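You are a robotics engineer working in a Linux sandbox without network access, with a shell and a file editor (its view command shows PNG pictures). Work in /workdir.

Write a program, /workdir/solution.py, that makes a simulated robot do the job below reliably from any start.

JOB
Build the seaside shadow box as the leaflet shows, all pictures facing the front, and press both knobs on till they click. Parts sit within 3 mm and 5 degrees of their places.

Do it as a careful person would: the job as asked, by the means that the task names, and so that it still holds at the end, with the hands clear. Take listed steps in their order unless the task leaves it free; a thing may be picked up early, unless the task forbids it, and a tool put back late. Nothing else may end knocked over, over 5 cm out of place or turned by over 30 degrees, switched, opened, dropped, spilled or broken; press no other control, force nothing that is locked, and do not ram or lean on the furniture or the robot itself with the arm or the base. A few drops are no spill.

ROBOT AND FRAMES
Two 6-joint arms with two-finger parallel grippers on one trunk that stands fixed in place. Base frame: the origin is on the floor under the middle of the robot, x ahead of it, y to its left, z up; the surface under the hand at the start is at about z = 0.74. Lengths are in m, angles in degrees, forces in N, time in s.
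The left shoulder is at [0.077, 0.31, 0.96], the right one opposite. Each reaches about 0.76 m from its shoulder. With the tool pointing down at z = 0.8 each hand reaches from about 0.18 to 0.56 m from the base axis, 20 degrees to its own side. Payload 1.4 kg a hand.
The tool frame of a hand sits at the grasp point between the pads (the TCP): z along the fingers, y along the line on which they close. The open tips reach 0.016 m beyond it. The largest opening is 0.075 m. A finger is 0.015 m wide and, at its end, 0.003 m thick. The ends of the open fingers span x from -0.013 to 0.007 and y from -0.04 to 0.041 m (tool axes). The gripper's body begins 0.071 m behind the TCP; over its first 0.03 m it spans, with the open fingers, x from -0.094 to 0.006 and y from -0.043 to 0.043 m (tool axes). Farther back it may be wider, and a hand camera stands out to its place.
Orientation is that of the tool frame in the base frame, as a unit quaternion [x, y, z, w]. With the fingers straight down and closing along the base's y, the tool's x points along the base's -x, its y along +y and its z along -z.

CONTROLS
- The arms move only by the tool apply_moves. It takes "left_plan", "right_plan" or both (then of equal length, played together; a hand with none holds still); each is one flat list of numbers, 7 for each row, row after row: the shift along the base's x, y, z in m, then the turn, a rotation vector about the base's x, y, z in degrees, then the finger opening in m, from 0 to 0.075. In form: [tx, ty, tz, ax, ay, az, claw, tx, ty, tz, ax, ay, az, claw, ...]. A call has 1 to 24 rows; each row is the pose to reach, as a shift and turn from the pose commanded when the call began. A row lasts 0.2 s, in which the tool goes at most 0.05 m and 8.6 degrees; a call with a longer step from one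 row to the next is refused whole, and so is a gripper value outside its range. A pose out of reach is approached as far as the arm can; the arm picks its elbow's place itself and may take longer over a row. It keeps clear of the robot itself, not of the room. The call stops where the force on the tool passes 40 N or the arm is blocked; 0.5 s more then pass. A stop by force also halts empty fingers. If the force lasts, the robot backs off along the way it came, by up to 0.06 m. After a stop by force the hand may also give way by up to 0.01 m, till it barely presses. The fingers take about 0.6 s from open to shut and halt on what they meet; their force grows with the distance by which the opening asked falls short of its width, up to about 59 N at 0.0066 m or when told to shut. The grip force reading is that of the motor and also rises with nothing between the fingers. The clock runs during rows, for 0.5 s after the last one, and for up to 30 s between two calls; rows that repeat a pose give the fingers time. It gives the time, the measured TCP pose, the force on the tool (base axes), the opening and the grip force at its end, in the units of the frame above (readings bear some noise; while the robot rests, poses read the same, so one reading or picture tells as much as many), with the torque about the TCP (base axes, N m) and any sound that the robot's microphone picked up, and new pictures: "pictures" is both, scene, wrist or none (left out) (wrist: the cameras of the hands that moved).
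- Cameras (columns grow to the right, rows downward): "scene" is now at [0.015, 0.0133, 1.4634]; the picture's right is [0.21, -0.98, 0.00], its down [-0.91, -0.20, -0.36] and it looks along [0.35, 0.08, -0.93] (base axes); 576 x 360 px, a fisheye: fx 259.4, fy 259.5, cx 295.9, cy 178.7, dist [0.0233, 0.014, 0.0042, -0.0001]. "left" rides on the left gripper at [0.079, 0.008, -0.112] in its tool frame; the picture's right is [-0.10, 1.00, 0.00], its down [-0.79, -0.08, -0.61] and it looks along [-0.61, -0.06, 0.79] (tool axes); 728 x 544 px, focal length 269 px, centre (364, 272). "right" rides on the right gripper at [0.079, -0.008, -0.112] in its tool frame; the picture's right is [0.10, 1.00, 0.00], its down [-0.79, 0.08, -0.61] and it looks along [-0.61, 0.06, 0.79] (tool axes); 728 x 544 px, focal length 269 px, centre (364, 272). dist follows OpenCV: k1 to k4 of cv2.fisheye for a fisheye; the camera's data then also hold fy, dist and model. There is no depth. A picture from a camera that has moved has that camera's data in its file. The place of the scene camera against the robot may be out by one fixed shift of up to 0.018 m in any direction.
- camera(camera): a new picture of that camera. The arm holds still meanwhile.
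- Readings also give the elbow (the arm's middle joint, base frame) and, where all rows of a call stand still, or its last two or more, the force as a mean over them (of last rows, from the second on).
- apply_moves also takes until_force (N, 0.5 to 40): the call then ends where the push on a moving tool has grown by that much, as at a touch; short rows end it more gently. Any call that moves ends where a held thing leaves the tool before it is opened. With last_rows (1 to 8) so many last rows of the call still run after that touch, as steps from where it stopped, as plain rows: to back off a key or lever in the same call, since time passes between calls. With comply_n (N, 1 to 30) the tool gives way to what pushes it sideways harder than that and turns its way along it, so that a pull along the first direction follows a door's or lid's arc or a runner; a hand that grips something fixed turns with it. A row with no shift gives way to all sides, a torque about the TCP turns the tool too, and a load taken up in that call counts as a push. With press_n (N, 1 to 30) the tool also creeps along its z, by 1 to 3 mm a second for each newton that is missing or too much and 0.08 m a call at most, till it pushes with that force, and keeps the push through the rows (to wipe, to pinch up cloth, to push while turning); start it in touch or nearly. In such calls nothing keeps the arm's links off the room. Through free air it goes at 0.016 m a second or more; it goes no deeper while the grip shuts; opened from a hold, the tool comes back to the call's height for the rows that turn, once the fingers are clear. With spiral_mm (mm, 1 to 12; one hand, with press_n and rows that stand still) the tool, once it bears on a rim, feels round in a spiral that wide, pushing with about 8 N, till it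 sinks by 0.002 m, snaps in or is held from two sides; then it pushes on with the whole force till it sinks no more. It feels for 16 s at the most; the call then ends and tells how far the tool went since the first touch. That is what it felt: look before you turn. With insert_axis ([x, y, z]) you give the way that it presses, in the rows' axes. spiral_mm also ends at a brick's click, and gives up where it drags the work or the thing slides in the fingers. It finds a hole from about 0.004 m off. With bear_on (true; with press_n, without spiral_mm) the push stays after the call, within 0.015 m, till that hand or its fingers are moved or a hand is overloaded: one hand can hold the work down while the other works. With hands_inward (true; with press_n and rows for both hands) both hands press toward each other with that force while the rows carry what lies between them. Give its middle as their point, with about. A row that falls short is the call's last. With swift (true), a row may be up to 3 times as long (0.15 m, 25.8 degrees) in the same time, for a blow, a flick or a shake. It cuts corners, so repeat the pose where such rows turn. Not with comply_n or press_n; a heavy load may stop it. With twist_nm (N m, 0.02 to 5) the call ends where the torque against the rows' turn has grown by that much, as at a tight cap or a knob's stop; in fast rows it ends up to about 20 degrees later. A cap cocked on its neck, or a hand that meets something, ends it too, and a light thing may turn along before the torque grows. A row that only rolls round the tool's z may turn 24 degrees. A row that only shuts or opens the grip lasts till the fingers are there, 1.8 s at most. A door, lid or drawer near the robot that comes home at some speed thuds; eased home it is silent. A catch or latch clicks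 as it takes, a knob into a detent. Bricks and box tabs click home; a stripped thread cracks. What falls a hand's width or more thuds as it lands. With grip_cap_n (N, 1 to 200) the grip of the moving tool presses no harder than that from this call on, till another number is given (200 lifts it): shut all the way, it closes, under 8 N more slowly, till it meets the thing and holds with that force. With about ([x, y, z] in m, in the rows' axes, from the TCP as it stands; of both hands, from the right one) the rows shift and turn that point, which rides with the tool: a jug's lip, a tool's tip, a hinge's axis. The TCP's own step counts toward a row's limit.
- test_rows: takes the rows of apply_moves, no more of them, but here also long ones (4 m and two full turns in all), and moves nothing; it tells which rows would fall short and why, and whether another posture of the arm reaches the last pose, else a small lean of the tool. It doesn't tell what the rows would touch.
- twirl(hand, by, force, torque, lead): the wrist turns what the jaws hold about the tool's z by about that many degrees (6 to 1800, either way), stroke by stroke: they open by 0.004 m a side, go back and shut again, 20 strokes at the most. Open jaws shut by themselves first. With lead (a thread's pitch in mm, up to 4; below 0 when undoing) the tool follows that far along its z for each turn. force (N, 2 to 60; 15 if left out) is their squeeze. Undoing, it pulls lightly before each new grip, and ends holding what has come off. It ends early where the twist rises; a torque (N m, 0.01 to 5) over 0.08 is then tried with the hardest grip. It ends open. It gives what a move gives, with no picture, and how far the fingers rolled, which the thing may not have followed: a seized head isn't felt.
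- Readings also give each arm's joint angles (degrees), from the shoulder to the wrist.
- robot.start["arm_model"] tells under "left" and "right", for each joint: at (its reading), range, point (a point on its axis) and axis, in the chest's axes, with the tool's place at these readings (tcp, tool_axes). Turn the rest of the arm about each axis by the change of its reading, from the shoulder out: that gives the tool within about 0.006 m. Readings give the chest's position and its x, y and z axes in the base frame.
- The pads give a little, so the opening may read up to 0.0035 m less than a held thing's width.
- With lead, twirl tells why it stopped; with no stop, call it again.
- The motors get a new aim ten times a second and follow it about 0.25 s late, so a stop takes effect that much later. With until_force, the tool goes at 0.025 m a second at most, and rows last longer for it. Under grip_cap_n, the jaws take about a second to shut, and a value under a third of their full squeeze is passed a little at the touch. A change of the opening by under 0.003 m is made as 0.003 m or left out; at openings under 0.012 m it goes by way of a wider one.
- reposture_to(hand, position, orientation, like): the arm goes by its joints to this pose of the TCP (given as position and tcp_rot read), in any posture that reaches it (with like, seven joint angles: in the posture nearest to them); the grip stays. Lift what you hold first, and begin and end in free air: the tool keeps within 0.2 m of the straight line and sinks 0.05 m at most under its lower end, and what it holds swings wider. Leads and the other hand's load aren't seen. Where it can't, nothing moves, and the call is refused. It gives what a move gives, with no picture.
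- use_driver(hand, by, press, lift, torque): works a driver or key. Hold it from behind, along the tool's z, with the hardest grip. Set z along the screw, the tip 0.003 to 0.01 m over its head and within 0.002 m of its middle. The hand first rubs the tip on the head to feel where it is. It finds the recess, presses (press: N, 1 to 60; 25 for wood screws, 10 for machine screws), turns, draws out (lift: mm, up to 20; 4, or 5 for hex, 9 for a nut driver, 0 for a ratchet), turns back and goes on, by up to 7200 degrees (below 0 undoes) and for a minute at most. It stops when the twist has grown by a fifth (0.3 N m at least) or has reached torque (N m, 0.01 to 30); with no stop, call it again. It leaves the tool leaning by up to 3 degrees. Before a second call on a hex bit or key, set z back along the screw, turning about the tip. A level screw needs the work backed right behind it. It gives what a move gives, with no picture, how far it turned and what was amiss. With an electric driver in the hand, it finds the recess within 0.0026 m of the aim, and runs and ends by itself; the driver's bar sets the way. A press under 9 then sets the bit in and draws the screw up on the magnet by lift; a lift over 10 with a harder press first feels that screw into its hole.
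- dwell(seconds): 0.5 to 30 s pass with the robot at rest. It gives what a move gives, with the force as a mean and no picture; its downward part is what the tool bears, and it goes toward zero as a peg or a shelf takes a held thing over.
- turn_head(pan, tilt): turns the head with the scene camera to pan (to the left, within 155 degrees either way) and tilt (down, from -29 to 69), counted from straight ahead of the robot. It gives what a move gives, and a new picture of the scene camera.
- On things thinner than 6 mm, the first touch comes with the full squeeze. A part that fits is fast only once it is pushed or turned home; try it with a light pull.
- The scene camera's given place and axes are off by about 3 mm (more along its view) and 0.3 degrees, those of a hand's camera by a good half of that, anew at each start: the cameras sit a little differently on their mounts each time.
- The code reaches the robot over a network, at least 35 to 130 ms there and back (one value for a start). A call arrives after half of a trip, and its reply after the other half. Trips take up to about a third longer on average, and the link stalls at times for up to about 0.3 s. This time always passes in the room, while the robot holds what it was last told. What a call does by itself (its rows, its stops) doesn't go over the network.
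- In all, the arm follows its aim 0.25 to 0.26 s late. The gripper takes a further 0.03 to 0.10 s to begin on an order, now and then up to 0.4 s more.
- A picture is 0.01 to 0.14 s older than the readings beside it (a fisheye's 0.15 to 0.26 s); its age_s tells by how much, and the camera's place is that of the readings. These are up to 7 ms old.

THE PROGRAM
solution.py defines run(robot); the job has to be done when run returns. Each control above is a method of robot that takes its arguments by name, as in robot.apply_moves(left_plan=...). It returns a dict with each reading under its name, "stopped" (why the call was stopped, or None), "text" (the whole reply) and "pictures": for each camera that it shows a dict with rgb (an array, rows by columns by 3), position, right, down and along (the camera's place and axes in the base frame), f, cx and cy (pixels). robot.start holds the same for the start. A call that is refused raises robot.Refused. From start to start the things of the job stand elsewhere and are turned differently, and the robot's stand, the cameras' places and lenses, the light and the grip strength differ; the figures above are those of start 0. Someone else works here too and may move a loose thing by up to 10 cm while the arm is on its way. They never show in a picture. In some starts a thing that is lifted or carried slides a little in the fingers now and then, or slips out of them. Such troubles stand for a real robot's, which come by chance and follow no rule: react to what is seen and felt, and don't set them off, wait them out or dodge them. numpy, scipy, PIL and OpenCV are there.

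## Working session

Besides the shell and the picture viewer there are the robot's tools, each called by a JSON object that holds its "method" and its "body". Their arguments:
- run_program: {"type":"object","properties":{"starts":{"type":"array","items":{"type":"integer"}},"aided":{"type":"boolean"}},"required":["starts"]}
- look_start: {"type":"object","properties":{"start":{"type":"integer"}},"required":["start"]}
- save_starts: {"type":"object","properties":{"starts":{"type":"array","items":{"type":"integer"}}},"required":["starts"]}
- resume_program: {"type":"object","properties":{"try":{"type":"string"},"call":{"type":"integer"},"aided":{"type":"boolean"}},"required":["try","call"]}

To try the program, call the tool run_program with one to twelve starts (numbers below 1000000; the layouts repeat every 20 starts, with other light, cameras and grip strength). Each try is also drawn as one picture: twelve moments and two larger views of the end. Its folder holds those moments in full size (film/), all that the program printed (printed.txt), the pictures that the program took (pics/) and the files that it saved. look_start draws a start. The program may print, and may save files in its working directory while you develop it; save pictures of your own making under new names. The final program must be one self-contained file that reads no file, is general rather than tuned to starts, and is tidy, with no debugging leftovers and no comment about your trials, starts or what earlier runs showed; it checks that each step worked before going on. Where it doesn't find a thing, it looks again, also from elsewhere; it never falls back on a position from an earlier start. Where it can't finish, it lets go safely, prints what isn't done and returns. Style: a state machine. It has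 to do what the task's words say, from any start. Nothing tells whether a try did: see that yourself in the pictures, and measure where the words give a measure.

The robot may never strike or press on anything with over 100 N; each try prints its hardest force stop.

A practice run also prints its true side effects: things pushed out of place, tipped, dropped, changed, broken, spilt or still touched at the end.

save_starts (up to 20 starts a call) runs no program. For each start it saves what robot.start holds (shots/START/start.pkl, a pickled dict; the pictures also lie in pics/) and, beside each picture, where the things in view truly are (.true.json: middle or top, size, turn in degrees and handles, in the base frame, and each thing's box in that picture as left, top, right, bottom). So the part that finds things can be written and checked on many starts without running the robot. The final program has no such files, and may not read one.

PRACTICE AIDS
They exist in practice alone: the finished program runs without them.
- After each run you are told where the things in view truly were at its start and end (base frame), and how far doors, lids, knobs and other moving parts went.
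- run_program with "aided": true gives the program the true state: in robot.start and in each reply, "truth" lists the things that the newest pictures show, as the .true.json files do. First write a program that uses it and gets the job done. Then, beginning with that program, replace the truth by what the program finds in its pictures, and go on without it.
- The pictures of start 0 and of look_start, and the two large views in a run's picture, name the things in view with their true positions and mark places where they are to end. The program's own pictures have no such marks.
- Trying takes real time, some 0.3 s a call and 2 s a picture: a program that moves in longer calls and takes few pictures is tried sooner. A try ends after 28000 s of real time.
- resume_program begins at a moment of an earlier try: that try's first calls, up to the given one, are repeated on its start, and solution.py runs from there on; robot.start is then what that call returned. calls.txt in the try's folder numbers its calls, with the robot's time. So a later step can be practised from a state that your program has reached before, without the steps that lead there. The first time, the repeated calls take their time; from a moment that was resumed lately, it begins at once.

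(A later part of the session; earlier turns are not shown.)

```bash
cd /workdir && cat src/65_kit.py src/70_plan.py
```

```text
# ---------------------------------------------------------------------------
# The things of the job, and the ways to hold them
# ---------------------------------------------------------------------------
PINCH = np.array([1.4 * MM, 0, FINGER_TIP])


def at(x, y, z=0.0, yaw=0.0):
    """A level pose, given in mm and degrees."""
    return shift(x * MM, y * MM, z * MM) @ turn("z", yaw)


def grips_at(place, offsets=(0,), leans=(0,), yaws=(0, 180)):
    """Tool poses that pinch across a place's y with the fingertips, each with how awkward it is."""
    return [(place @ at(offset, 0, 0, yaw) @ turn("y", lean) @ DOWN @ shift(*-PINCH), 0.09 * abs(lean) + 0.1 * abs(offset))
            for offset in offsets for lean in leans for yaw in yaws]


class Part(Thing):
    """A thing to be built in.

    seat is its pose in the box, and turns are the yaws under which it looks the same. entry is how far
    above the seat it meets its socket, grooves or pins, and depth how deep it stands in its holder.
    """

    def __init__(self, name, mesh, side, grips, thickness, seat, entry, depth=0.0, turns=(0,)):
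        super().__init__(name, mesh, None, np.eye(4))
        self.side, self.seat, self.turns = side, seat, [turn("z", yaw) for yaw in turns]
        self.thickness, self.entry, self.depth = thickness * MM, entry * MM, depth * MM
        self.height, self.sole = mesh.packed().corners[:, 2].max(), mesh.corners[mesh.corners[:, 2] < 0.1 * MM]
        self.skin = np.pad(mesh.skin(), ((0, 0), (0, 1)))
        self.tolerance = sigmas((0.6, 0.5, 2.0), (1.0, 0.7, min(np.degrees(MM / np.ptp(self.skin[:, 0])), 2)))
        body, own = hand_probes(0), Obstacles([(mesh, np.eye(4))])
        self.grips = [(grip, cost) for grip, cost in grips if own.clearance(grip, body[body[:, 3] > 0]) > 0.012]
        self.upright, self.board, self.holder = depth > 0, None, None


IN_SLOT = sigmas((0.25, 0.2, 0.15), (1.0, 0.15, 0.3))
LOOSE = sigmas((10, 10, 6), (5, 5, 8))


class Kit:
    """Everything on the table. The parts are listed in the leaflet's order."""

    def __init__(self, belief):
        self.belief, self.parts = belief, []
        self.box, self.leaflet = self.add("box", box_mesh()), self.add("leaflet", leaflet_mesh())
        leans = (0, 15, -15, 30, -30, 45, -45)
        slots = [(holder, length, 9.5) for _, length, holder, _, _, _ in CUTOUTS.values()]
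        slots += [(holder, 100, HOLDER_DEPTH) for holder in SIDE_HOLDERS]
        long_slots = [(holder, 152, HOLDER_DEPTH) for holder in (SKY_HOLDER, PANE_HOLDER)]
        self.boards = {"left": self.add("cutout board", board_mesh(slots)),
                       "right": self.add("panel board", board_mesh(long_slots, RAILS))}

        for name, (mesh, _, holder, socket, height, offsets) in CUTOUTS.items():
            grips = grips_at(at(0, 0, height), offsets, leans[:5])
            self.stand(Part(name, mesh, "left", grips, 4, at(*socket, FLOOR_TOP), SOCKET_DEPTH, 9.5), holder)
        self.cutouts = list(self.parts)
        grooves, grips = POST_TOP - FLOOR_TOP, grips_at(at(0, 0, 66), (0, 15, -15), leans, (0,))
        for name, x, holder in zip(("left side panel", "right side panel"), (-82.4, 82.4), SIDE_HOLDERS):
            seat = at(x, 0, FLOOR_TOP, 90)
            self.stand(Part(name, side_mesh(), "left", grips, 4, seat, grooves, HOLDER_DEPTH, (0, 180)), holder)
        grips = grips_at(at(0, 0, 67), (0, 15, -15, 35, -35), leans)
        for name, mesh, y, holder in (("sky", sky_mesh(), 56.4, SKY_HOLDER), ("pane", pane_mesh(), -56.4, PANE_HOLDER)):
            self.stand(Part(name, mesh, "right", grips, 4, at(0, y, FLOOR_TOP), grooves, HOLDER_DEPTH), holder)
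        self.pane = self.parts[-1]
        self.lid = Part("top frame", lid_mesh(), "right", grips_at(at(0, 0, 11), (0, 12, -12), leans[:5], (0,)), 14,
                        at(0, 0, POST_TOP), PIN_TOP - POST_TOP, turns=(0, 180))
        lid_top = POST_TOP + LID_THICKNESS
        self.knobs = [Part(name, knob_mesh(), "right", grips_at(at(0, 0, 4), (0,), leans[:3], (0,)), 18,
                           at(*pin, lid_top), PIN_TOP - lid_top, turns=range(0, 360, 30))
                      for name, pin in zip(("front knob", "back knob"), PINS)]
        self.parts += [belief.add(part, LOOSE) for part in (self.lid, *self.knobs)]
        for part in (self.lid, *self.knobs):
            part.board = self.boards["right"]
        self.unknown = [*self.boards.values(), self.box, self.leaflet, self.lid, *self.knobs]

        posts = [at(80 * x, 54 * y, POST_TOP - 16, yaw) for x, y in rectangle(-1, 1, -1, 1) for yaw in (0, 90)]
        self.handles = {self.box: [(post, 16 * MM) for post in posts],
                        self.boards["left"]: [(at(*holder, BOARD_TOP + 3), 10.7 * MM) for holder, _, _ in slots],
                        self.boards["right"]: [(at(x, y, BOARD_TOP + 3, 90), 8 * MM) for x in RAILS for y in (-35, -85)]}

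    def add(self, name, mesh):
        return self.belief.add(Thing(name, mesh, None, np.eye(4)), LOOSE)

    def stand(self, part, holder):
        part.board, part.holder = self.boards[part.side], at(*holder, BOARD_TOP)
        part.parent, part.local = part.board, part.holder
        self.parts.append(self.belief.add(part, IN_SLOT))

    def with_riders(self, thing):
        return [thing] + [part for part in self.parts if part is not thing and part.rides_on(thing)]

    def things(self):
        """The things whose places are known."""
        return [thing for thing in (self.box, *self.boards.values(), self.leaflet, *self.parts)
                if not any(thing.rides_on(other) for other in self.unknown)]

    def level(self, place):
        """The height of the surface, board or table, at a place."""
        for board in self.boards.values():
            if self.lies_on(board, place):
                return TABLE_Z + BOARD_TOP * MM
        return TABLE_Z

    def lies_on(self, board, place):
        known = board in self.boards.values() and board not in self.unknown
        return known and np.abs(apply(inverse(board.pose()), place)[:2]).max() < 0.14

    def nearest(self, place):
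        """The box or board that is nearest to a place."""
        return min((self.box, *self.boards.values()),
                   key=lambda thing: (not self.lies_on(thing, place), np.linalg.norm(thing.pose()[:3, 3] - place)))

    def loose(self):
        """The parts that lie about by themselves."""
        return [part for part in self.parts if part.parent is None and part not in self.unknown]

    def seek(self, view, thing, middle, distance):
        """Searches a picture for a thing within a distance of a place. Tells whether it was found."""
        things, upright = self.with_riders(thing), turn("z", -90)
        others = [other for other in self.things() if other not in things]
        if thing in self.knobs:
            spots = [spot for spot in view.red_spots(TABLE_Z + 0.018, 0.018)
                     if np.hypot(*(spot - middle)[:2]) < distance and not self.crowded(spot, others)]
            guesses, reach, sigma = [shift(*spot[:2], self.level(spot)) for spot in spots], 0.005, flat(4, 0.1)
        else:
            if thing is self.lid:
                yaws, z, sigma = range(0, 180, 12), TABLE_Z + 0.012, LOOSE
            else:
                yaws, z, sigma = range(0, 360, 12) if thing is self.box else range(-15, 16, 5), TABLE_Z, flat(10, 8)
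                if thing is self.box and thing not in self.unknown:
                    yaws = heading(thing.pose()) + 90 + np.arange(-48, 49, 8)
            spots = np.arange(-int(distance / 0.18), int(distance / 0.18) + 1) * 0.2
            guesses = [shift(middle[0], middle[1] + y, z) @ turn("z", yaw) @ upright for yaw in yaws for y in spots]
            reach = min(distance, 0.17)
        found = view.search(things, guesses, reach, sigma, others).seen
        if found and thing in self.unknown:
            self.unknown.remove(thing)
        return found

    def seek_unknown(self, view):
        """Searches a picture for the things whose places are unknown: the boards first, the rest from where they lie."""
        left, right = self.boards.values()
        for board, y in ((left, 0.25), (right, -0.33)):
            if board in self.unknown:
                self.seek(view, board, np.array([0.41, y, TABLE_Z]), 0.2)
        if left not in self.unknown and right not in self.unknown:
            middle, tray = (left.pose()[:3, 3] + right.pose()[:3, 3]) / 2, right.pose()[:3, 3]
            places = {self.box: (middle, 0.2), self.leaflet: (middle + (0.2, 0, 0), 0.17), self.lid: (tray, 0.2)}
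            for thing, (place, distance) in {**places, **dict.fromkeys(self.knobs, (tray, 0.3))}.items():
                if thing in self.unknown:
                    self.seek(view, thing, place, distance)
        for part in self.parts:
            if part.upright and part in self.unknown and self.box not in self.unknown:
                self.seek_plate(view, part)

    def seek_plate(self, view, part):
        """Checks whether a lost plate has stayed in its holder or has sunk into its seat."""
        before, others = self.belief.state(), self.things()
        for base, local in ((part.board, part.holder), (self.box, part.seat)):
            self.belief.put(part, base, local, IN_SLOT)
            if view.study([part], others)[part].clear:
                self.unknown.remove(part)
                return
            self.belief.restore(before)

    def crowded(self, spot, others):
        """Whether a red patch there belongs to another knob or to a cutout."""
        return any(np.hypot(*(spot - thing.pose()[:3, 3])[:2]) < (0.012 if thing in self.knobs else 0.05)
                   for thing in others if thing in self.knobs + self.cutouts)


# ---------------------------------------------------------------------------
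# Planning: grips, where the box should stand, and how to drag it there
# ---------------------------------------------------------------------------
ROBOT_AND_TABLE = (Mesh().block((100, 1200), (-900, 900), (640, TABLE_Z / MM), TABLE_COLOUR)
                   .block((-100, 155), (-490, 490), (700, 865), CHARCOAL).block((-60, 50), (-50, 50), (860, 1500), CHARCOAL)
                   .block((0, 120), (240, 360), (860, 1020), CHARCOAL).block((0, 120), (-360, -240), (860, 1020), CHARCOAL))
NEIGHBOURS = Mesh().block((190, 500), (-140, 200), (0, 110), WHITE)
PICK_GAP, RELEASE_GAP, BRUSH = 18 * MM, 8.5 * MM, 3 * MM


def strain(clearance, spare, least=2.0):
    """The cost of a pose with so much clearance and so many degrees to spare; infinite if they are too few."""
    feasible = (np.asarray(clearance) > 1.5 * MM) & (spare > least)
    return np.where(feasible, 0.012 / np.maximum(clearance, MM) + 20 / np.maximum(spare, 1), np.inf)


def level_poses(x, y, yaw):
    """Poses on the table for arrays of places and headings."""
    x, y, yaw = np.broadcast_arrays(x, y, yaw)
    poses = np.zeros(x.shape + (4, 4))
    poses[..., :3, :3] = spins(np.array([0, 0, 1.0]), np.radians(yaw))
    poses[..., 3] = np.stack([x, y, np.full(x.shape, TABLE_Z), np.ones(x.shape)], -1)
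    return poses


def levelled(T):
    return level_poses(T[0, 3], T[1, 3], heading(T))


def with_load(part, held):
    """Probes of the hand and of a part that it holds at a pose."""
    return np.vstack([hand_probes(part.thickness), np.c_[apply(held, part.skin[:, :3]), part.skin[:, 3]]])


def way_in(part, tool, obstacles, held):
    """The clearance on the way down to a tool pose that seats a part, and the height at which that way starts."""
    probes, hand = with_load(part, held), hand_probes(part.thickness + RELEASE_GAP)
    height = part.entry + 0.014
    while height < 0.14 and obstacles.clearance(shift(z=height) @ tool, probes) < 0.014:
        height += 0.007
    return min(obstacles.clearance(shift(z=z) @ tool, hand) for z in np.arange(0, height, 0.02)), height


def apart(first, second):
    """The least gap between two sets of balls."""
    return (np.linalg.norm(first[:, None, :3] - second[:, :3], axis=2) - first[:, 3:] - second[:, 3]).min()


def camera_ring():
    """Poses all round the origin from which a hand's camera sees it clear of the fingers, and how awkward each is."""
    inward = pose(matrix=np.array([[0, 0, -1], [-1, 0, 0], [0, 1, 0.0]]))
    places = [turn("z", azimuth) @ turn("y", -elevation) @ shift(x=distance) @ inward for azimuth in range(0, 360, 15)
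              for elevation in (25, 35, 45, 55, 65, 77) for distance in (0.22, 0.27, 0.32, 0.39)]
    aims = list(itertools.product((0, 30, -30, 60, -60), (0, 27, -27)))
    turned = [turn("z", roll) @ turn("y", pan) @ turn("x", -13 if pan else -19) for roll, pan in aims]
    return (np.array(places)[:, None] @ turned).reshape(-1, 4, 4), np.tile(np.abs(aims) @ (1 / 150, 1 / 60), len(places))


RING, RING_COSTS = camera_ring()


class Floor:
    """How far each place on the table is from the things that stand on it."""
    CELL, CORNER = 0.004, np.array([0.0, -0.9])

    def __init__(self, items, front):
        free = np.ones((450, 250), np.uint8)
        for mesh, T in items:
            corners = (apply(T, mesh.packed().corners)[:, :2] - self.CORNER) / self.CELL
            cv2.fillConvexPoly(free, cv2.convexHull(np.rint(corners).astype(np.int32)), 0)
        free[:, :int(front / self.CELL)] = 0
        inside = cv2.distanceTransform(1 - free, cv2.DIST_L2, 5)
        self.field = (cv2.distanceTransform(free, cv2.DIST_L2, 5) - inside) * self.CELL

    def clearance(self, thing, poses):
        """The gap round the thing's footprint at each pose."""
        ring = thing.mesh.footprint()[:, :2]
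        outline = np.vstack([np.linspace(a, b, 10, endpoint=False) for a, b in zip(ring, np.roll(ring, 1, 0))])
        points = outline @ np.swapaxes(poses[..., :2, :2], -1, -2) + poses[..., None, :2, 3]
        cells = np.clip(np.rint((points - self.CORNER) / self.CELL).astype(int), 0, (249, 449))
        return self.field[cells[..., 1], cells[..., 0]].min(-1)


class Planner:
    """Chooses poses that are within reach and clear of the room."""

    def __init__(self, kit, arms):
        self.kit, self.arms, self.seatings, self.homes = kit, arms, {}, {}

    def obstacles(self, arm=None, without=()):
        """What a hand has to keep clear of; with an arm given, the other arm too."""
        items = [thing.item() for thing in self.kit.things() if thing not in without] + [(ROBOT_AND_TABLE, np.eye(4))]
        if self.homes:
            items.append((NEIGHBOURS, self.homes[self.kit.boards["right"]]))
        for other in self.arms.values():
            if arm is not None and other is not arm:
                items += other.items() + other.links()
        return Obstacles(items)

    def front(self):
        """How near to the robot the box may come: the table's edge lies a little before the boards."""
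        return max(0.18, np.mean([apply(home, (0, -0.14, 0))[0] for home in self.homes.values()]) - 0.055)

    def floor(self, mover):
        riders = self.kit.with_riders(mover)
        items = [thing.item() for thing in self.kit.things() if thing not in riders]
        return Floor(items, self.front() if mover is self.kit.box else 0)

    def opening(self, part, tool, lift):
        """The opening that leaves the most room on both sides of the fingers, on their way up from a part."""
        obstacles = self.obstacles(without=[part])

        def tightness(extra):
            hand = hand_probes(part.thickness + extra)
            outside = min(obstacles.clearance(shift(z=z) @ tool, hand) for z in np.linspace(0, lift, 4))
            return 2 / extra + 1 / max(outside, 0.1 * MM)

        return part.thickness + min((RELEASE_GAP, 12 * MM, PICK_GAP, 24 * MM), key=tightness)

    def pick_options(self, part, least=2.0, move=np.eye(4)):
        """For each grip, the cost of taking the part (moved, if a move is given), the grip to use, and the lift."""
        arm, obstacles, options = self.arms[part.side], self.obstacles(without=[part]), []
        if part.parent is arm.tool:
            return [(0.0, inverse(part.local), 0.0)]
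        hand = hand_probes(part.thickness + (RELEASE_GAP if part.parent is self.kit.box else PICK_GAP))
        usable = {option[0] for option in self.seating(part)}
        for number, (grip, awkward) in enumerate(part.grips):
            lift = max(part.height - apply(grip, PINCH)[2], part.depth) + 0.016
            best = np.inf, grip, lift
            for turned in part.turns * (number in usable):
                tools = [shift(z=z) @ part.pose() @ turned @ grip for z in (0, lift / 2, lift)]
                spare = arm.solve(move @ tools)[1].min()
                if spare > least:
                    cost = awkward + strain(min(obstacles.clearance(tool, hand) for tool in tools), spare)
                    best = min(best, (cost, turned @ grip, lift), key=by_first)
            options.append(best)
        return options

    def pick_costs(self, part, least=2.0, move=np.eye(4)):
        return np.array([cost for cost, _, _ in self.pick_options(part, least, move)])

    def seating(self, part):
        """For each grip and turn of the part: its number, the tool's poses in the box (down and up), and the clearance.

        A part in the hand has just the one grip, which may brush what is round it.
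        """
        held = part.parent is self.arms[part.side].tool
        if held or part not in self.seatings:
            earlier = self.kit.parts[:self.kit.parts.index(part)]
            obstacles = Obstacles([(self.kit.box.mesh, np.eye(4))] + [(other.mesh, other.seat) for other in earlier])
            grips, options = [inverse(part.local)] if held else [grip for grip, _ in part.grips], []
            for (number, grip), turned in itertools.product(enumerate(grips), part.turns):
                tool = part.seat @ turned @ grip
                clearance, height = way_in(part, tool, obstacles, inverse(grip))
                if clearance + BRUSH * held > 1.5 * MM:
                    options.append((number, np.array([tool, shift(z=height) @ tool]), clearance + BRUSH * held))
            if held:
                return options
            self.seatings[part] = options
        return self.seatings[part]

    def build_costs(self, part, picks, boxes, least):
        """The cost of building the part in, for each grip (rows) and each pose of the box (columns)."""
        costs = np.full((len(picks), len(boxes)), np.inf)
        options = sorted(self.seating(part), key=lambda option: picks[option[0]] + 0.012 / option[2])
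        for number, tools, clearance in options[:24]:
            if np.isfinite(picks[number]):
                spare = self.arms[part.side].solve(boxes[:, None] @ tools)[1].min(1)
                costs[number] = np.minimum(costs[number], picks[number] + strain(clearance, spare, least))
        return costs

    def seat_option(self, part, held, brush=0.0):
        """The cost, the seat in the box and the height to start from, for a part held at a pose in the hand."""
        arm, obstacles, best = self.arms[part.side], self.obstacles(without=[part]), (np.inf, part.seat, 0)
        for turned in part.turns:
            tool = self.kit.box.pose() @ part.seat @ turned @ inverse(held)
            if arm.solve(tool)[1] > 1:
                clearance, height = way_in(part, tool, obstacles, held)
                cost = strain(clearance + brush, arm.solve([tool, shift(z=height) @ tool])[1].min(), 1)
                best = min(best, (cost, part.seat @ turned, height), key=by_first)
        return best

    def grip_for(self, part):
        """The best (grip, lift) with which the part can be both taken and built in as things stand, or None."""
        options = self.pick_options(part)
        costs = self.build_costs(part, [cost for cost, _, _ in options], self.kit.box.pose()[None], 3)[:, 0]
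        for number in np.argsort(costs)[:6]:
            _, grip, lift = options[number]
            if np.isfinite(costs[number]) and np.isfinite(self.seat_option(part, inverse(grip))[0]):
                return grip, lift
        return None

    def box_goal(self, parts, inertia=None):
        """A new pose of the box at which as many as can be of the next parts go in with ease, or None.

        With inertia the present pose competes too, by that much cheaper, and None is given if it wins.
        """
        box, here = self.kit.box, self.kit.box.pose()
        middle = np.mean([home[1, 3] for home in self.homes.values()])
        x, y, yaw = (values.ravel() for values in np.meshgrid(
            self.front() + np.arange(0.07, 0.27, 0.01), middle + np.arange(-0.16, 0.17, 0.02), np.arange(0, 360, 7.5)))
        boxes = level_poses(x, y, yaw)
        room, behind = self.floor(box).clearance(box, boxes), Floor([self.kit.leaflet.item()], 0).clearance(box, boxes)
        effort = np.abs(wrap(yaw - heading(here))) / 60 + 8 * np.hypot(x - here[0, 3], y - here[1, 3])
        free = (room > 0.012) & (behind > 0.035)
        boxes, total = boxes[free], (effort + 0.06 / np.clip(room, MM, 0.05))[free]
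        least = np.full(len(boxes), 4.5)
        if inertia is not None:
            boxes, total, least = np.vstack([boxes, [here]]), np.r_[total, -inertia], np.r_[least, 3]
        for part in parts:
            picks = self.pick_costs(part)
            if np.isinf(picks.min()):
                picks = [3 * awkward for _, awkward in part.grips]
            costs = self.build_costs(part, picks, boxes, least).min(0)
            served = np.isfinite(costs)
            if not served.any():
                if part is parts[0]:
                    return None
                break
            boxes, total, least = boxes[served], (total + 0.4 * costs)[served], least[served]
        goal = boxes[total.argmin()]
        return None if np.array_equal(goal, here) else goal

    def board_goal(self, board, parts):
        """The nearest pose of a board at which its next part, and if can be the rest, are in easy reach; or None."""
        parts = [part for part in parts if part is parts[0] or part.parent is board]
        room = 0.1 + apply(inverse(self.homes[board]), board.pose()[:3, 3])[1]
        if self.kit.lies_on(board, parts[0].pose()[:3, 3]):
            for wanted, least, pull in itertools.product((parts, parts[:1]), (11, 7), np.arange(0.02, room, 0.01)):
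                goal = board.pose() @ shift(y=-pull)
                move = goal @ inverse(board.pose())
                if all(np.isfinite(self.pick_costs(part, least, move).min()) for part in wanted):
                    return goal
        return None

    def track(self, thing, goal):
        """Level poses along which the thing slides to a goal with room around it."""
        start, floor = thing.pose(), self.floor(thing)
        a, b, arc = start[:2, 3], goal[:2, 3], wrap(heading(goal) - heading(start))
        offsets = np.stack(np.meshgrid(*[np.arange(-0.12, 0.121, 0.02)] * 2), -1).reshape(-1, 2)
        vias, shares, best = (a + b) / 2 + offsets, np.linspace(0, 3, 37), (np.inf, None)
        ends = floor.clearance(thing, np.array([start, goal]))
        needed = np.minimum(0.025, np.minimum(ends[0] + 0.015 * shares, ends[1] + 0.015 * shares[::-1]) - 0.004)
        pull = np.interp(shares, range(4), (0, 1, 1, 0))[:, None]
        places = np.where(shares[:, None] < 1.5, a, b) * (1 - pull) + vias[:, None] * pull
        for first, second in ((0.5, 0.5), (0.25, 0.75), (0, 1), (0, 0.5), (0.5, 1), (0, 0), (1, 1)):
            yaws = heading(start) + arc * np.interp(shares, range(4), (0, first, second, 1))
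            poses = level_poses(places[..., 0], places[..., 1], yaws)
            costs = (np.linalg.norm(vias - a, axis=1) + np.linalg.norm(vias - b, axis=1) + 0.1 * np.hypot(*offsets.T)
                     + 20 * np.maximum(needed - floor.clearance(thing, poses), 0).max(1))
            best = min(best, (costs.min(), poses[costs.argmin()]), key=by_first)
        return best[1]

    def haul(self, thing, track):
        """How to drag a thing along as much of a track as can be: arm, grip, thickness, and number of poses."""
        free = [arm for arm in self.arms.values() if arm.opening > 0]
        riders = self.kit.with_riders(thing)
        holds = [(place, thickness, None, 0) for place, thickness in self.kit.handles[thing]]
        holds += [(part.local @ at(x, 0, 70), part.thickness, part, 4) for part in riders[1:]
                  if part.depth == HOLDER_DEPTH * MM for x in (0, 22, -22)]
        if self.kit.lid in riders and thing is self.kit.box:
            holds.append((self.kit.lid.local @ at(0, 0, 15), self.kit.lid.thickness, self.kit.lid, 8))
        room, best = self.obstacles(without=riders), (np.inf, None)
        for place, thickness, rider, extra in holds:
            own, hand = Obstacles([other.item() for other in riders if other is not rider]), hand_probes(thickness + PICK_GAP)
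            for (grip, awkward), arm in itertools.product(grips_at(place, leans=(0, 20, -20)), free):
                angles, spare = arm.solve(track @ grip)
                spare = np.minimum.accumulate(np.minimum(spare, arm.solve(shift(z=0.035) @ track @ grip)[1]))
                smooth = np.cumprod(np.abs(np.diff(angles, axis=0, prepend=angles[:1])).max(1) < 60) > 0
                count = int(((spare > 3) & smooth).sum())
                if count > 3 and 2 * (len(track) - count) < best[0]:
                    clearance = min([own.clearance(shift(z=z) @ thing.pose() @ grip, hand) for z in (0, 0.02)]
                                    + [room.clearance(T @ grip, hand) - 0.004 for T in track[:count:4]])
                    cost = 2 * (len(track) - count) + extra + awkward + strain(clearance, spare[count - 1])
                    best = min(best, (cost, (arm, grip, thickness, count)), key=by_first)
        return best[1]

    def viewpoints(self, arm, point, costs, company):
        """Tool poses, the best first, from which a hand's camera sees a point and its arm keeps off some balls.

        costs tells how much each place of the camera's ring is disliked.
        """
        tools = shift(*point) @ RING @ inverse(arm.camera.local)
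        angles, spare = arm.solve(tools)
        costs = np.where(spare > 6, costs + RING_COSTS + 4 / np.maximum(spare, 6), np.inf)
        obstacles, hand, used = self.obstacles(), hand_probes(arm.opening), set()
        for k in np.argsort(costs)[:np.isfinite(costs).sum()]:
            place = tuple(RING[k, :3, 3].round(3))
            if place not in used and obstacles.clearance(tools[k], hand) > 0.035:
                if apart(arm.balls(angles[k]), company) > 0.06:
                    used.add(place)
                    yield tools[k]

    def overlooks(self, arm, place, distance=0.32, steepness=0.9):
        """Tool poses from which a hand's camera looks down on a place, from about a distance and a sine of elevation."""
        distances = np.linalg.norm(RING[:, :3, 3], axis=1)
        costs = np.abs(distances - distance) / 0.05 + np.abs(RING[:, 2, 3] / distances - steepness) / 0.1
        other = next(other for other in self.arms.values() if other is not arm)
        return self.viewpoints(arm, np.add(place, (0, 0, 0.03)), costs, other.balls(other.joints.angles))

    def lookouts(self, arm, holder, part, seated):
        """Tool poses, the best first, from which a free hand's camera sees the face of a plate in the other hand.

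        It is to be seen where it is, and also with the holder's tool at the pose that seats it.
        """
        tools = holder.pose(), seated
        company = np.vstack([holder.balls(angles) for angles in holder.solve(tools)[0]])
        scenery = [thing.item() for thing in self.kit.things() if thing is not part] + holder.links()
        point = np.mean([apply(tool @ part.local, (0, 0, part.height / 2)) for tool in tools], 0)
        places = RING[:, :3, 3]
        facing = -places @ part.pose()[:3, 1] / (places ** 2).sum(1)
        costs = -2 * np.maximum(facing, -0.8 * facing) - 4 * np.minimum(arm.outward * places[:, 1], 0.05)

        def merit(tool):
            camera, areas = tool @ arm.camera.local, []
            for held in tools:
                items = [(part.mesh, held @ part.local), *hand_items(held, holder.width), *hand_items(tool, arm.width)]
                areas.append((render(items + scenery, camera, arm.lens.scaled(0.4), 1)[1] == 0).sum())
            return (areas[0] + 0.5 * areas[1]) * (1 if (camera[:3, 3] - point) @ part.pose()[:3, 1] < 0 else 0.7)

        found = [(merit(tool), tool) for tool in itertools.islice(self.viewpoints(arm, point, costs, company), 8)]
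        if apart(arm.balls(arm.joints.angles), company) > 0.05:
            found.append((1.4 * merit(arm.pose()), arm.pose()))
        return [tool for merit, tool in sorted(found, key=lambda pair: -pair[0]) if merit > 0]
```

```bash
cd /workdir && cat src/72_fitting.py src/75_crew.py
```

```text
# ---------------------------------------------------------------------------
# Lowering a held part into a slot or onto pins
# ---------------------------------------------------------------------------
class Fitting:
    """A held part's way down to a seat on a base. It meets the base at the height entry and starts at hover."""
    # Presses, each as newtons down and newtons of sway, for a part that is caught at the mouth or farther in.
    AT_MOUTH = ((2, 0.6), (2, 1.3), (3, 2.0), (4, 2.4))
    INSIDE = (None, (3, 0.0), (5, 1.0), (8, 1.5), (11, 1.5))
    MOUTH, GIVE = 4.5 * MM, 0.25 * MM

    def __init__(self, arm, part, base, seat, entry, hover):
        self.arm, self.part, self.base, self.seat, self.entry, self.hover = arm, part, base, seat, entry, hover

    def aim(self, height, offset=(0, 0)):
        """The tool's pose that holds the part that high above the seat, and so many mm beside it."""
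        return shift(z=height) @ self.base.pose() @ self.seat @ at(*offset) @ inverse(self.part.local)

    def foot(self):
        return self.part.local[:3, 3]

    def errors(self):
        """How far each corner of the part's sole is from its place."""
        return apply(inverse(self.base.pose() @ self.seat) @ self.part.pose(), self.part.sole) - self.part.sole

    def height(self):
        return self.errors()[:, 2].mean()

    def astray(self):
        return np.abs(self.errors()[:, :2]).max()

    def engaged(self):
        return self.errors()[:, 2].max() < self.entry - self.MOUTH and self.astray() < 3.5 * MM

    def seated(self):
        return self.height() < 2 * MM and self.astray() < 3.5 * MM

    def approach(self):
        """Brings the part to just above the mouth, from below or from above."""
        arm, near = self.arm, self.entry + 6 * MM
        if self.height() < near:
            arm.rise(near - self.errors()[:, 2].min(), pace=0.005)
        else:
            arm.settle(self.aim(self.hover), self.foot(), sigmas((2, 2, 6), 1.5), 3)
            arm.glide([self.aim(near)], pace=0.006)

    def enter(self, offset):
        """Lines the part up finely and sets it into the mouth."""
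        self.arm.settle(self.aim(self.entry + 4 * MM, offset), self.foot(), self.part.tolerance, 6)
        self.arm.step_to(self.aim(self.entry - 3 * MM, offset), self.foot(), self.part.tolerance, free=False)

    def lower(self, offset):
        """Lowers the part step by step. Where it catches it is pressed, gently at first, and worked about."""
        lowest, stalls = self.height(), 0
        while lowest > 0.5 * MM and self.astray() < 5 * MM:
            inside = lowest < self.entry - self.MOUTH
            presses = self.INSIDE[:2 if lowest < 2.5 * MM else None] if inside else self.AT_MOUTH
            if stalls >= len(presses):
                break
            if presses[stalls]:
                self.arm.push(self.aim(lowest, (0, 0) if inside else offset), self.foot(), *presses[stalls])
                reached = self.height() + self.GIVE * presses[stalls][0]
            else:
                goal = self.aim(lowest - (0.015 if lowest > 0.018 else 0.006))
                self.arm.step_to(goal, self.foot(), self.part.tolerance * (1, 1, 0.4, 1, 1, 1), free=False)
                reached = self.height()
            lowest, stalls = (reached, 0) if reached < lowest - 1.5 * MM else (lowest, stalls + 1)
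        self.arm.relax()

    def square(self):
        """Stands a seated plate upright in the play of its socket, by turning it about its foot."""
        beside = self.part.pose()[:3, 3] - (self.base.pose() @ self.seat)[:3, 3]
        self.arm.settle(shift(*beside) @ self.aim(0), self.foot(), sigmas(3, (1.5, 3, 3)), 3, free=False)


# ---------------------------------------------------------------------------
# Both arms together: looking at things, getting to them, taking hold of them
# ---------------------------------------------------------------------------
class Crew:
    """The arms, the cameras, and what is believed of the things on the table."""

    def __init__(self, robot):
        self.robot, self.belief = robot, Belief()
        self.arms = {side: Arm(robot, self.belief, side) for side in ("left", "right")}
        self.head = self.belief.add(Thing("head camera", None, None, np.eye(4)), sigmas(10, 0.3))
        self.kit = Kit(self.belief)
        self.plan = Planner(self.kit, self.arms)

    def other(self, arm):
        return next(other for other in self.arms.values() if other is not arm)

    def load(self, arm):
        return next((part for part in self.kit.parts if part.parent is arm.tool), None)

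    def held(self):
        """The part that is in either hand, if any."""
        return next(filter(None, map(self.load, self.arms.values())), None)

    def screens(self):
        return [item for arm in self.arms.values() for item in arm.items() + arm.links()]

    def snap(self, arm):
        """A new view from a hand's camera."""
        shot = self.robot.camera(camera=arm.side)["pictures"][arm.side]
        arm.joints.read(camera_pose(shot) @ inverse(arm.mount))
        return View(self.belief, hand_picture(shot), arm.camera, self.screens)

    def overview(self, pan, tilt):
        """A new view from the scene camera."""
        picture, place = overhead_picture(self.robot.turn_head(pan=pan, tilt=tilt)["pictures"]["scene"])
        self.belief.put(self.head, None, place, sigmas(10, 0.3))
        return View(self.belief, picture, self.head)

    def views(self):
        """Views of the whole table: from the head at several gazes, then from each free hand."""
        for gaze in ((0, 58), (15, 62), (-15, 62), (0, 48)):
            yield self.overview(*gaze)
        for arm in self.arms.values():
            for y in (0.3, 0.05):
                if not self.load(arm) and self.visit(arm, self.plan.overlooks(arm, (0.4, y * arm.outward, TABLE_Z))):
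                    yield self.snap(arm)
            self.park(arm)

    def study(self, view, anchor, without=None):
        """Fits the belief to the things that stand on the table, the anchor first. Gives each one's Match."""
        things, unused = self.kit.things(), (without, self.kit.leaflet, self.kit.pane, self.held())
        aside = [thing for thing in things if thing in unused]
        return view.study([anchor] + [thing for thing in things if thing not in (anchor, *aside)], aside)

    def locate(self, view, anchor, without=None):
        """Studies a hand camera's view. Gives a merit: 0 if the anchor is not in it, over 1 if all matches well.

        If things match poorly, the hand may be farther off than was thought, or the anchor may have been moved.
        """
        before = self.belief.state()
        best = 0, before
        for attempt in range(3):
            self.belief.restore(before)
            if attempt == 1:
                self.belief.loosen(view.camera.parent, sigmas(5, 1.5))
            if attempt == 2 and not self.kit.seek(view, anchor, anchor.pose()[:3, 3], 0.12):
                break
            matches = self.study(view, anchor, without)
            merit = matches[anchor].seen * (matches[anchor].share + overall(matches) - 0.1 * attempt)
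            best = max(best, (merit, self.belief.state()), key=by_first)
            if matches[anchor].clear and overall(matches) >= 0.5:
                break
        self.belief.restore(best[1])
        return best[0]

    def look(self, arm, anchor, without=None):
        """A studied view from a hand's camera, and whether the anchor is in it.

        A picture that surprises may show the arm still on its way, so it is taken again at rest.
        """
        before, expected = self.belief.state(), inverse(arm.pose()) @ anchor.pose()
        view = self.snap(arm)
        merit = self.locate(view, anchor, without)
        if merit < 0.95 or not within(inverse(arm.pose()) @ anchor.pose(), expected, 0.01, 3):
            self.belief.restore(before)
            arm.wait()
            view = self.snap(arm)
            merit = self.locate(view, anchor, without)
        return view, merit > 0

    def spot(self, view, part):
        """Fits one part to a view, and gives its Match. A loose part is searched for if it has been moved."""
        others = [thing for thing in self.kit.things() if thing is not part]
        if part.parent is None:
            self.belief.loosen(part, flat(1.5, 0.1 if part in self.kit.knobs else 1))
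            match = view.study([part], others, axis=np.array([0, 0, 1.0]))[part]
            if not match.clear and self.kit.seek(view, part, part.pose()[:3, 3], 0.12):
                match = view.study([part], others)[part]
            return match
        if part is self.kit.pane and view.camera is self.arms[part.side].camera:
            return Match()
        edge_on = part.upright and part.parent is view.camera.parent
        axis = (part.parent if part is self.held() else part).pose()[:3, 1]
        return view.study([part], others, 0 if edge_on else None, axis)[part]

    def fit_lean(self, view, cutout):
        """Fits a cutout in the box to a view. It may stand upright, or lean on either wall of its socket."""
        others = [thing for thing in self.kit.things() if thing is not cutout]
        before, fits = self.belief.state(), []
        for angle in (0, 4.5, -4.5):
            self.belief.restore(before)
            self.belief.put(cutout, self.kit.box, cutout.seat @ turn("x", angle), IN_SLOT)
            match = view.study([cutout], others, 0)[cutout]
            fits.append((match.share * match.clear - 0.03 * (angle != 0), self.belief.state()))
        self.belief.restore(max(fits, key=by_first)[1])

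    def sight(self, arm, thing):
        """Looks at a thing, or at what it stands in, and makes sure that it is there."""
        base = thing.parent or thing
        if base in self.kit.parts:
            view, _ = self.look(arm, self.kit.nearest(base.pose()[:3, 3]), base)
            found = self.spot(view, base).seen
        else:
            view, found = self.look(arm, base)
        if not found:
            raise Trouble(f"the {thing.name} is not in sight")
        return view

    def find_fingers(self, arm, view):
        """Fits the camera's place on the hand to the outline of the open fingers."""
        arm.tool.mesh = arm.fingers()
        close_up = View(self.belief, view.picture, arm.camera, lambda: arm.items()[2:])
        return close_up.study([arm.tool], self.kit.things(), doubt=3)[arm.tool].seen

    def reach(self, arm, goal, opening=None):
        """Takes a hand to a pose if there is a way that is clear of the room and of the other arm. Tells whether."""
        part, other = self.load(arm), self.other(arm)
        if within(arm.pose(), goal, 0.001, 0.3) and opening in (None, arm.opening):
            return True
        probes = with_load(part, part.local) if part else hand_probes(max(arm.opening, opening or 0))
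        path, company = arm.route(goal, self.plan.obstacles(arm, [part]), probes), other.balls(other.joints.angles)
        room = min(0.04, apart(arm.balls(arm.joints.angles), company) - 0.005)
        if path is None or any(apart(arm.balls(angles), company) < room for angles in path):
            return False
        arm.drive(path, opening=opening, rest=2)
        return True

    def visit(self, arm, goals):
        """Takes a hand to the first of some poses that it can reach. Tells whether there was one."""
        return any(self.reach(arm, goal) for goal in itertools.islice(goals, 6))

    def parked(self, arm):
        return gap(arm.pose(), arm.berth)[0] < 0.04

    def park(self, *arms):
        """Draws arms back beside their shoulders, where they are out of the way."""
        for arm in arms * 2:
            if not self.parked(arm):
                self.reach(arm, arm.berth)
        if not all(map(self.parked, arms)):
            raise Trouble("there is no clear way back for the hands")

    def travel(self, arm, goal, opening=None):
        """Takes a hand to a pose; the other arm is parked if it is in the way."""
        if not self.reach(arm, goal, opening):
            self.park(self.other(arm))
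            if not self.reach(arm, goal, opening):
                raise Trouble(f"there is no clear way for the {arm.side} hand")

    def creep(self, arm, step, enough):
        """Moves a hand straight up or down, as far as it reaches, till the clearance round it is enough."""
        part, height = self.load(arm), 0
        probes = with_load(part, part.local) if part else hand_probes(arm.opening)
        obstacles = self.plan.obstacles(arm, [part])
        while abs(height) < 0.3 and not enough(obstacles.clearance(shift(z=height) @ arm.pose(), probes)):
            if arm.solve(shift(z=height + step) @ arm.pose())[1] < 1:
                break
            height += step
        if height:
            arm.rise(height, pace=0.005)

    def back_off(self, arm):
        if not self.parked(arm):
            self.creep(arm, 0.01, lambda clearance: clearance > 0.02)

    def let_go(self, arm):
        if arm.opening == 0:
            arm.jaws(min(arm.width + 0.012, 0.075))
        if self.load(arm):
            self.belief.attach(self.load(arm), None)

    def take_hold(self, arm, thing, grip, lift, thickness, opening):
        """Closes the hand on a thing at a grip in its frame. Gives False if the thing has moved away meanwhile."""
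        aimed = thing.pose() @ grip
        self.travel(arm, shift(z=lift) @ aimed, opening)
        self.sight(arm, thing)
        if not within(thing.pose() @ grip, aimed, 0.012, 8):
            return False
        aimed, across = thing.pose() @ grip, (opening - thickness) / MM / 9
        arm.settle(shift(z=lift) @ aimed, PINCH, sigmas((3, across, 6), 1.5), 4)
        arm.glide([shift(z=0.002) @ aimed], pace=0.006)
        self.sight(arm, thing)
        if not within(thing.pose() @ grip, aimed, 0.006, 6):
            arm.rise(lift)
            return False
        arm.settle(thing.pose() @ grip, PINCH, sigmas((1.5, 0.7, 1.5), (1.0, 1.5, 0.7)), 6)
        arm.jaws(0.0)
        if not arm.holds(thickness):
            raise Trouble(f"the fingers closed to {arm.width / MM:.1f} mm on the {thing.name}")
        return True

    def loosen_in_hand(self, part, mm, degrees):
        """The held part may have slid in the fingers by so much, along and about the tool's axes."""
        self.belief.loosen(part, sigmas(mm, degrees), inverse(part.local) @ shift(*PINCH))

    def post_watcher(self, fitting):
        """Brings the free hand's camera to where it sees the face of the held plate. Tells whether it does."""
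        watcher = self.other(fitting.arm)
        posts = iter(self.plan.lookouts(watcher, fitting.arm, fitting.part, fitting.aim(0)))
        for _ in range(3):
            if self.visit(watcher, posts):
                view, found = self.look(watcher, fitting.base)
                if found and self.spot(view, fitting.part).seen:
                    return True
        return False

    def check(self, fitting, eyes):
        """Looks at a part and its base with the cameras of some arms. Gives the part's Match in each picture."""
        matches = []
        for arm in eyes:
            view, found = self.look(arm, fitting.base, fitting.part)
            if found:
                matches.append(self.spot(view, fitting.part))
        if not matches:
            raise Trouble(f"the {fitting.base.name} is not in sight")
        return matches
```

```bash
cd /workdir && cat src/80_job.py
```

```text
# ---------------------------------------------------------------------------
# The job, as a state machine: each state does one step and returns the next
# ---------------------------------------------------------------------------
class Job(Crew):
    """Builds the parts in, one after the other."""
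    PECKS = ((0, 0), (0, 0), (0, 1.2), (0, -1.2), (1.5, 0), (-1.5, 0))
    MOST_STATES, MOST_TROUBLES, MOST_LEAN = 60, 5, 2.5

    def __init__(self, robot):
        super().__init__(robot)
        self.todo, self.borrowed, self.eyes, self.pinched = list(self.kit.parts), {}, [], []
        self.states = self.troubles = self.misses = self.clicks = self.shifts = 0
        self.part = self.grip = self.lift = self.fitting = self.mover = self.goal = None
        self.stand, self.shaken = np.eye(4), False

    def run(self):
        state = self.survey
        while state is not None:
            self.states += 1
            try:
                state = state()
            except (Trouble, self.robot.Refused) as trouble:
                print(f"Trouble: {trouble}.")
                self.troubles += 1
                state = self.recover if self.troubles <= self.MOST_TROUBLES + 2 else self.give_up

    def spent(self):
        """Whether the present part has taken too many steps, or has given too much trouble."""
        return self.states > self.MOST_STATES or self.troubles > self.MOST_TROUBLES

    def leaning(self):
        """The cutouts that lean in their sockets."""
        return [part for part in self.kit.cutouts if part not in self.todo and tilt(part.local) > self.MOST_LEAN]

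    def survey(self):
        """Finds everything with the scene camera; what stays hidden is sought with the hands' cameras."""
        kit = self.kit
        self.park(*self.arms.values())
        known = [thing for thing in kit.things() if thing.parent is None and thing is not kit.leaflet]
        for view in self.views():
            if known:
                for thing in known:
                    self.belief.loosen(thing, flat(2, 0.1 if thing in kit.knobs else 1))
                matches = self.study(view, known[0])
                kit.unknown += [thing for thing in known if not matches[thing].seen]
                known = []
            kit.seek_unknown(view)
            if not kit.unknown:
                return self.choose if self.plan.homes else self.calibrate
        raise Trouble("not in sight: " + ", ".join(thing.name for thing in kit.unknown))

    def calibrate(self):
        """Each hand looks at its board and at the box, which tells how its joints are off."""
        boards = self.kit.boards
        for arm in reversed(self.arms.values()):
            self.park(self.other(arm))
            for thing in (boards[arm.side], self.kit.box):
                if self.visit(arm, self.plan.overlooks(arm, thing.pose()[:3, 3])):
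                    self.find_fingers(arm, self.sight(arm, thing))
        self.plan.homes = {board: board.pose() for board in boards.values()}
        return self.choose

    def choose(self):
        """Decides what has to be done before the next part can be built in."""
        if self.held():
            part = self.held()
            fits = np.isfinite(self.plan.seat_option(part, part.local, BRUSH)[0])
            return self.put_back if self.spent() or self.misses > 1 else self.carry if fits else self.make_way
        if self.spent():
            return self.give_up
        if not self.todo:
            return self.tidy
        if any(self.pinched.count(part) < 2 for part in self.leaning()):
            return self.straighten
        if self.shifts < 5 and not within(self.kit.box.pose(), self.stand, 0.015, 8):
            return self.arrange
        if self.shaken and self.todo[0] in (self.kit.parts[len(self.kit.cutouts)], self.kit.lid):
            return self.review
        return self.prepare

    def arrange(self):
        """Sends the box to where all the remaining parts can be built in, unless it stands well enough."""
        box = self.kit.box
        inertia = 3 + 2 * self.shifts + len(self.kit.with_riders(box))
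        self.stand, self.mover, self.goal = box.pose(), box, self.plan.box_goal(self.todo, inertia)
        if self.goal is None:
            return self.choose
        self.shifts += 1
        return self.drag

    def prepare(self):
        """Chooses the grip for the next part. Its board is drawn nearer first if it is hard to reach."""
        part = self.part = self.todo[0]
        if np.isinf(self.plan.pick_costs(part, 5).min()):
            self.mover, self.goal = part.board, self.plan.board_goal(part.board, self.todo)
            if self.goal is not None:
                return self.drag
            if np.isinf(self.plan.pick_costs(part).min()):
                raise Trouble(f"the {part.name} cannot be reached")
        choice = self.plan.grip_for(part)
        if choice is None:
            return self.make_way
        self.grip, self.lift = choice
        return self.pick

    def make_way(self):
        """Sends the box to another place, since the next part cannot be built in where it stands."""
        self.mover, self.goal = self.kit.box, self.plan.box_goal(self.todo)
        if self.goal is not None:
            return self.drag
        if self.held():
            return self.put_back
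        raise Trouble(f"there is no place for the box at which the {self.todo[0].name} goes in")

    def drag(self):
        """Slides the box or a board over the table toward its goal."""
        thing, belief = self.mover, self.belief
        passengers = [part for part in self.kit.loose() if self.kit.lies_on(thing, part.pose()[:3, 3])]
        if thing is self.kit.box:
            self.shaken = True
        else:
            self.borrowed.setdefault(thing, thing.pose())
        with belief.riding(passengers, thing):
            haul = self.plan.haul(thing, self.plan.track(thing, self.goal))
            if haul is None:
                raise Trouble(f"the {thing.name} cannot be gripped")
            arm, grip, thickness, count = haul
            self.park(self.other(arm))
            if not self.take_hold(arm, thing, grip, 0.035, thickness, thickness + PICK_GAP):
                return self.choose
            track, held = self.plan.track(thing, self.goal)[:count], inverse(thing.pose()) @ arm.pose()
            try:
                arm.tow(track, held, thing.mesh.footprint())
            finally:
                belief.put(thing, None, levelled(arm.pose() @ inverse(held)), flat(6, 4))
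        arm.jaws(thickness + PICK_GAP)
        arm.rise(0.035)
        self.sight(arm, thing)
        return self.choose

    def pick(self):
        """Takes a part and lifts it clear. One that already stands in its seat is only set right."""
        part, kit = self.part, self.kit
        arm, base = self.arms[part.side], part.parent
        opening = self.plan.opening(part, part.pose() @ self.grip, self.lift)
        if not self.take_hold(arm, part, self.grip, self.lift, part.thickness, opening):
            return self.choose
        if base is None:
            part.holder = inverse(part.board.pose()) @ part.pose()
        if base is kit.box:
            seat = min((part.seat @ turned for turned in part.turns), key=lambda T: gap(T, part.local)[1])
            self.fitting, self.eyes = Fitting(arm, part, base, seat, part.entry, self.lift), [arm]
        self.todo, self.misses = [part] + [other for other in self.todo if other is not part], 0
        self.belief.attach(part, arm.tool)
        self.loosen_in_hand(part, (0.3, 3, 0.3), (3, 0.5, 3))
        centred = sigmas(0.15, (2, 0, 3) if part in kit.knobs else (1, 0, 0.2))
        self.belief.steer(part, inverse(self.grip), inverse(part.local) @ shift(*PINCH), slice(1, 6, 2), centred)
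        if base is kit.box:
            return self.insert
        self.clicks = arm.clicks
        arm.rise(part.depth + 0.018, pace=0.004)
        self.belief.loosen(part.board, flat(1, 0.5))
        self.check_grip(arm, part)
        return self.choose

    def check_grip(self, arm, part):
        if not arm.holds(part.thickness):
            raise Trouble(f"the {part.name} has slipped out of the fingers")

    def carry(self):
        """Brings the part above its seat."""
        part = self.held()
        arm = self.arms[part.side]
        _, seat, hover = self.plan.seat_option(part, part.local, BRUSH)
        fitting = self.fitting = Fitting(arm, part, self.kit.box, seat, part.entry, hover)
        heights = np.arange(hover, (PIN_TOP + 14) * MM - seat[2, 3], 0.005)
        fitting.hover = max([z for z in heights if arm.solve(fitting.aim(z))[1] > 4], default=hover)
        if self.hover_over(fitting) and np.isfinite(self.plan.seat_option(part, part.local, BRUSH)[0]):
            return self.insert
        return self.choose

    def put_back(self):
        """Brings the part above the place from which it was taken."""
        part = self.held()
        self.fitting = Fitting(self.arms[part.side], part, part.board, part.holder, part.depth, part.depth + 0.03)
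        return self.insert if self.hover_over(self.fitting) or self.hover_over(self.fitting) else self.give_up

    def hover_over(self, fitting):
        """Takes the part to where its way down starts and sees how it is held. Tells whether that place still holds."""
        arm, part = fitting.arm, fitting.part
        aimed = fitting.aim(fitting.hover)
        self.travel(arm, shift(z=0.004) @ aimed)
        self.check_grip(arm, part)
        self.sight(arm, fitting.base)
        if not within(fitting.aim(fitting.hover), aimed, 0.015, 6):
            return False
        self.loosen_in_hand(part, (1.5, 0.05, 4), (0.3, 4, 0.1))
        self.eyes = [self.other(arm), arm]
        if not (part.upright and self.post_watcher(fitting)):
            self.eyes = [arm]
            self.park(self.other(arm))
            self.check(fitting, self.eyes)
        return within(fitting.aim(fitting.hover), aimed, 0.015, 6)

    def insert(self):
        """Lines the part up just above its socket, grooves or pins, and lowers it home."""
        fitting = self.fitting
        arm, part = fitting.arm, fitting.part
        for offset in self.PECKS:
            if not fitting.engaged():
                fitting.approach()
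                for _ in range(3):
                    arm.settle(fitting.aim(fitting.entry + 5 * MM), fitting.foot(), sigmas((2, 2, 2.5), 1.5), 3)
                    error = fitting.errors()
                    self.check_grip(arm, part)
                    self.check(fitting, self.eyes)
                    if np.abs(fitting.errors() - error).max() < 3 * MM:
                        break
                fitting.enter(offset)
            fitting.lower(offset)
            self.check_grip(arm, part)
            self.belief.loosen(fitting.base, flat(1, 0.5))
            self.loosen_in_hand(part, (0.5, 0.1, 0.5), (0.7, 1.5, 0.2))
            self.check(fitting, self.eyes)
            if fitting.seated():
                return self.press if part in self.kit.knobs and fitting.base is self.kit.box else self.release
        if fitting.engaged():
            return self.release
        self.misses += 1
        raise Trouble(f"the {part.name} does not go in")

    def press(self):
        """Presses the held knob on."""
        self.bear_down(self.fitting.arm.pose(), self.fitting.foot())
        return self.release

    def poke(self):
        """Presses a knob that has not clicked yet with the closed fingertips."""
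        arm, knob = self.fitting.arm, self.fitting.part
        hand = pose(matrix=arm.pose()[:3, :3]) @ shift(*-PINCH)

        def above(height):
            return shift(*apply(knob.pose(), (0, 0, knob.height + height))) @ hand

        arm.jaws(0.0)
        for height in (7 * MM, 3 * MM):
            self.check(self.fitting, [arm])
            arm.settle(above(height), PINCH, sigmas(1, 1.5), 4)
        self.bear_down(above(0), PINCH)
        arm.rise(0.02, pace=0.006)
        arm.jaws(knob.thickness + PICK_GAP)
        if arm.clicks == self.clicks:
            raise Trouble(f"the {knob.name} does not click")
        return self.inspect

    def bear_down(self, goal, point):
        """Presses harder and harder until there is a click."""
        arm = self.fitting.arm
        for newtons in (3, 8, 13, 18, 22, 26):
            if arm.clicks == self.clicks:
                arm.push(goal, point, newtons)
        arm.push(goal, point, 1)
        arm.relax()

    def release(self):
        """Lets go of the part and draws back."""
        fitting = self.fitting
        arm, part, height = fitting.arm, fitting.part, max(fitting.height(), 0)
        lift = max(self.lift, fitting.hover if fitting.entry < 0.02 else 0)
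        if part in self.kit.cutouts:
            fitting.square()
        arm.jaws(self.plan.opening(part, arm.pose(), lift))
        self.belief.put(part, fitting.base, shift(z=height / 2) @ fitting.seat,
                        sigmas((0.5, 0.5, 1.5 + height / MM / 2), (1.5, 1, 0.7)))
        self.belief.loosen(fitting.base, flat(1, 0.5))
        self.shaken = True
        arm.rise(lift, pace=0.006)
        return self.inspect

    def inspect(self):
        """Checks that the part sits in its place."""
        fitting, kit = self.fitting, self.kit
        part, matches = fitting.part, self.check(fitting, self.eyes)
        if any(match.missing for match in matches) and not any(match.clear for match in matches):
            self.belief.loosen(part, sigmas((1, 1, 10), (2, 3, 1)))
            matches = self.check(fitting, self.eyes)
            if not any(match.seen for match in matches):
                raise Trouble(f"the {part.name} is not seen in its place")
        if fitting.base is not kit.box:
            if not part.upright:
                self.belief.attach(part, None)
            return self.choose
        if part in kit.knobs and fitting.arm.clicks == self.clicks and fitting.engaged():
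            return self.poke
        lean = np.degrees(rotation_vector(inverse(fitting.seat) @ part.local)[0]) if part in kit.cutouts else 0
        standing = fitting.seat @ turn("x", np.clip(lean, -5, 5))
        if not within(part.local, standing, 2.5 * MM, 4):
            raise Trouble(f"the {part.name} does not sit right")
        self.belief.put(part, kit.box, standing, IN_SLOT)
        self.todo.remove(part)
        self.states = self.troubles = 0
        return self.choose

    def review(self):
        """Looks down into the box to see which cutouts lean in their sockets."""
        arm, box = self.arms[self.todo[0].side], self.kit.box
        self.shaken = False
        self.park(self.other(arm))
        if self.visit(arm, self.plan.overlooks(arm, box.pose()[:3, 3], 0.24, 1.0)):
            view = self.sight(arm, box)
            for cutout in self.kit.cutouts:
                self.fit_lean(view, cutout)
        return self.choose

    def straighten(self):
        """Chooses a grip with which to stand a leaning cutout upright again, if the fingers can get at it."""
        self.part = min(self.leaning(), key=self.pinched.count)
        self.pinched.append(self.part)
        cost, self.grip, self.lift = min(self.plan.pick_options(self.part), key=by_first)
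        return self.pick if np.isfinite(cost) else self.choose

    def tidy(self):
        """Pushes back a board that was pulled far from its place, and draws the hands away."""
        for board, home in self.borrowed.items():
            if gap(board.pose(), home)[0] > 0.035:
                self.mover, self.goal = board, home
                return self.drag
        self.park(*self.arms.values())
        print("The shadow box is built, and both knobs have clicked.")
        for part in self.leaning():
            print(f"Not done: the {part.name} still leans in its socket.")

    def recover(self):
        """Gets the hands clear after a step went wrong, so that the table can be looked over anew."""
        for arm in self.arms.values():
            part = self.load(arm)
            arm.jaws(arm.opening)
            if part and arm.holds(part.thickness):
                if self.fitting and self.fitting.part is part and self.fitting.engaged():
                    return self.give_up if self.spent() else self.insert
            else:
                self.let_go(arm)
                self.kit.unknown += [part] if part else []
            self.back_off(arm)
        return self.choose if self.spent() else self.survey

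    def give_up(self):
        """Sets down what is held, draws the hands away, and tells what is not done."""
        for arm in self.arms.values():
            with contextlib.suppress(Trouble, self.robot.Refused):
                if self.load(arm):
                    self.creep(arm, -0.005, lambda clearance: clearance < 4 * MM)
                self.let_go(arm)
                self.back_off(arm)
        with contextlib.suppress(Trouble, self.robot.Refused):
            self.park(*self.arms.values())
        print("Not done: " + (", ".join(part.name for part in self.todo) or "pushing the board back") + ".")


def run(robot):
    Job(robot).run()
```

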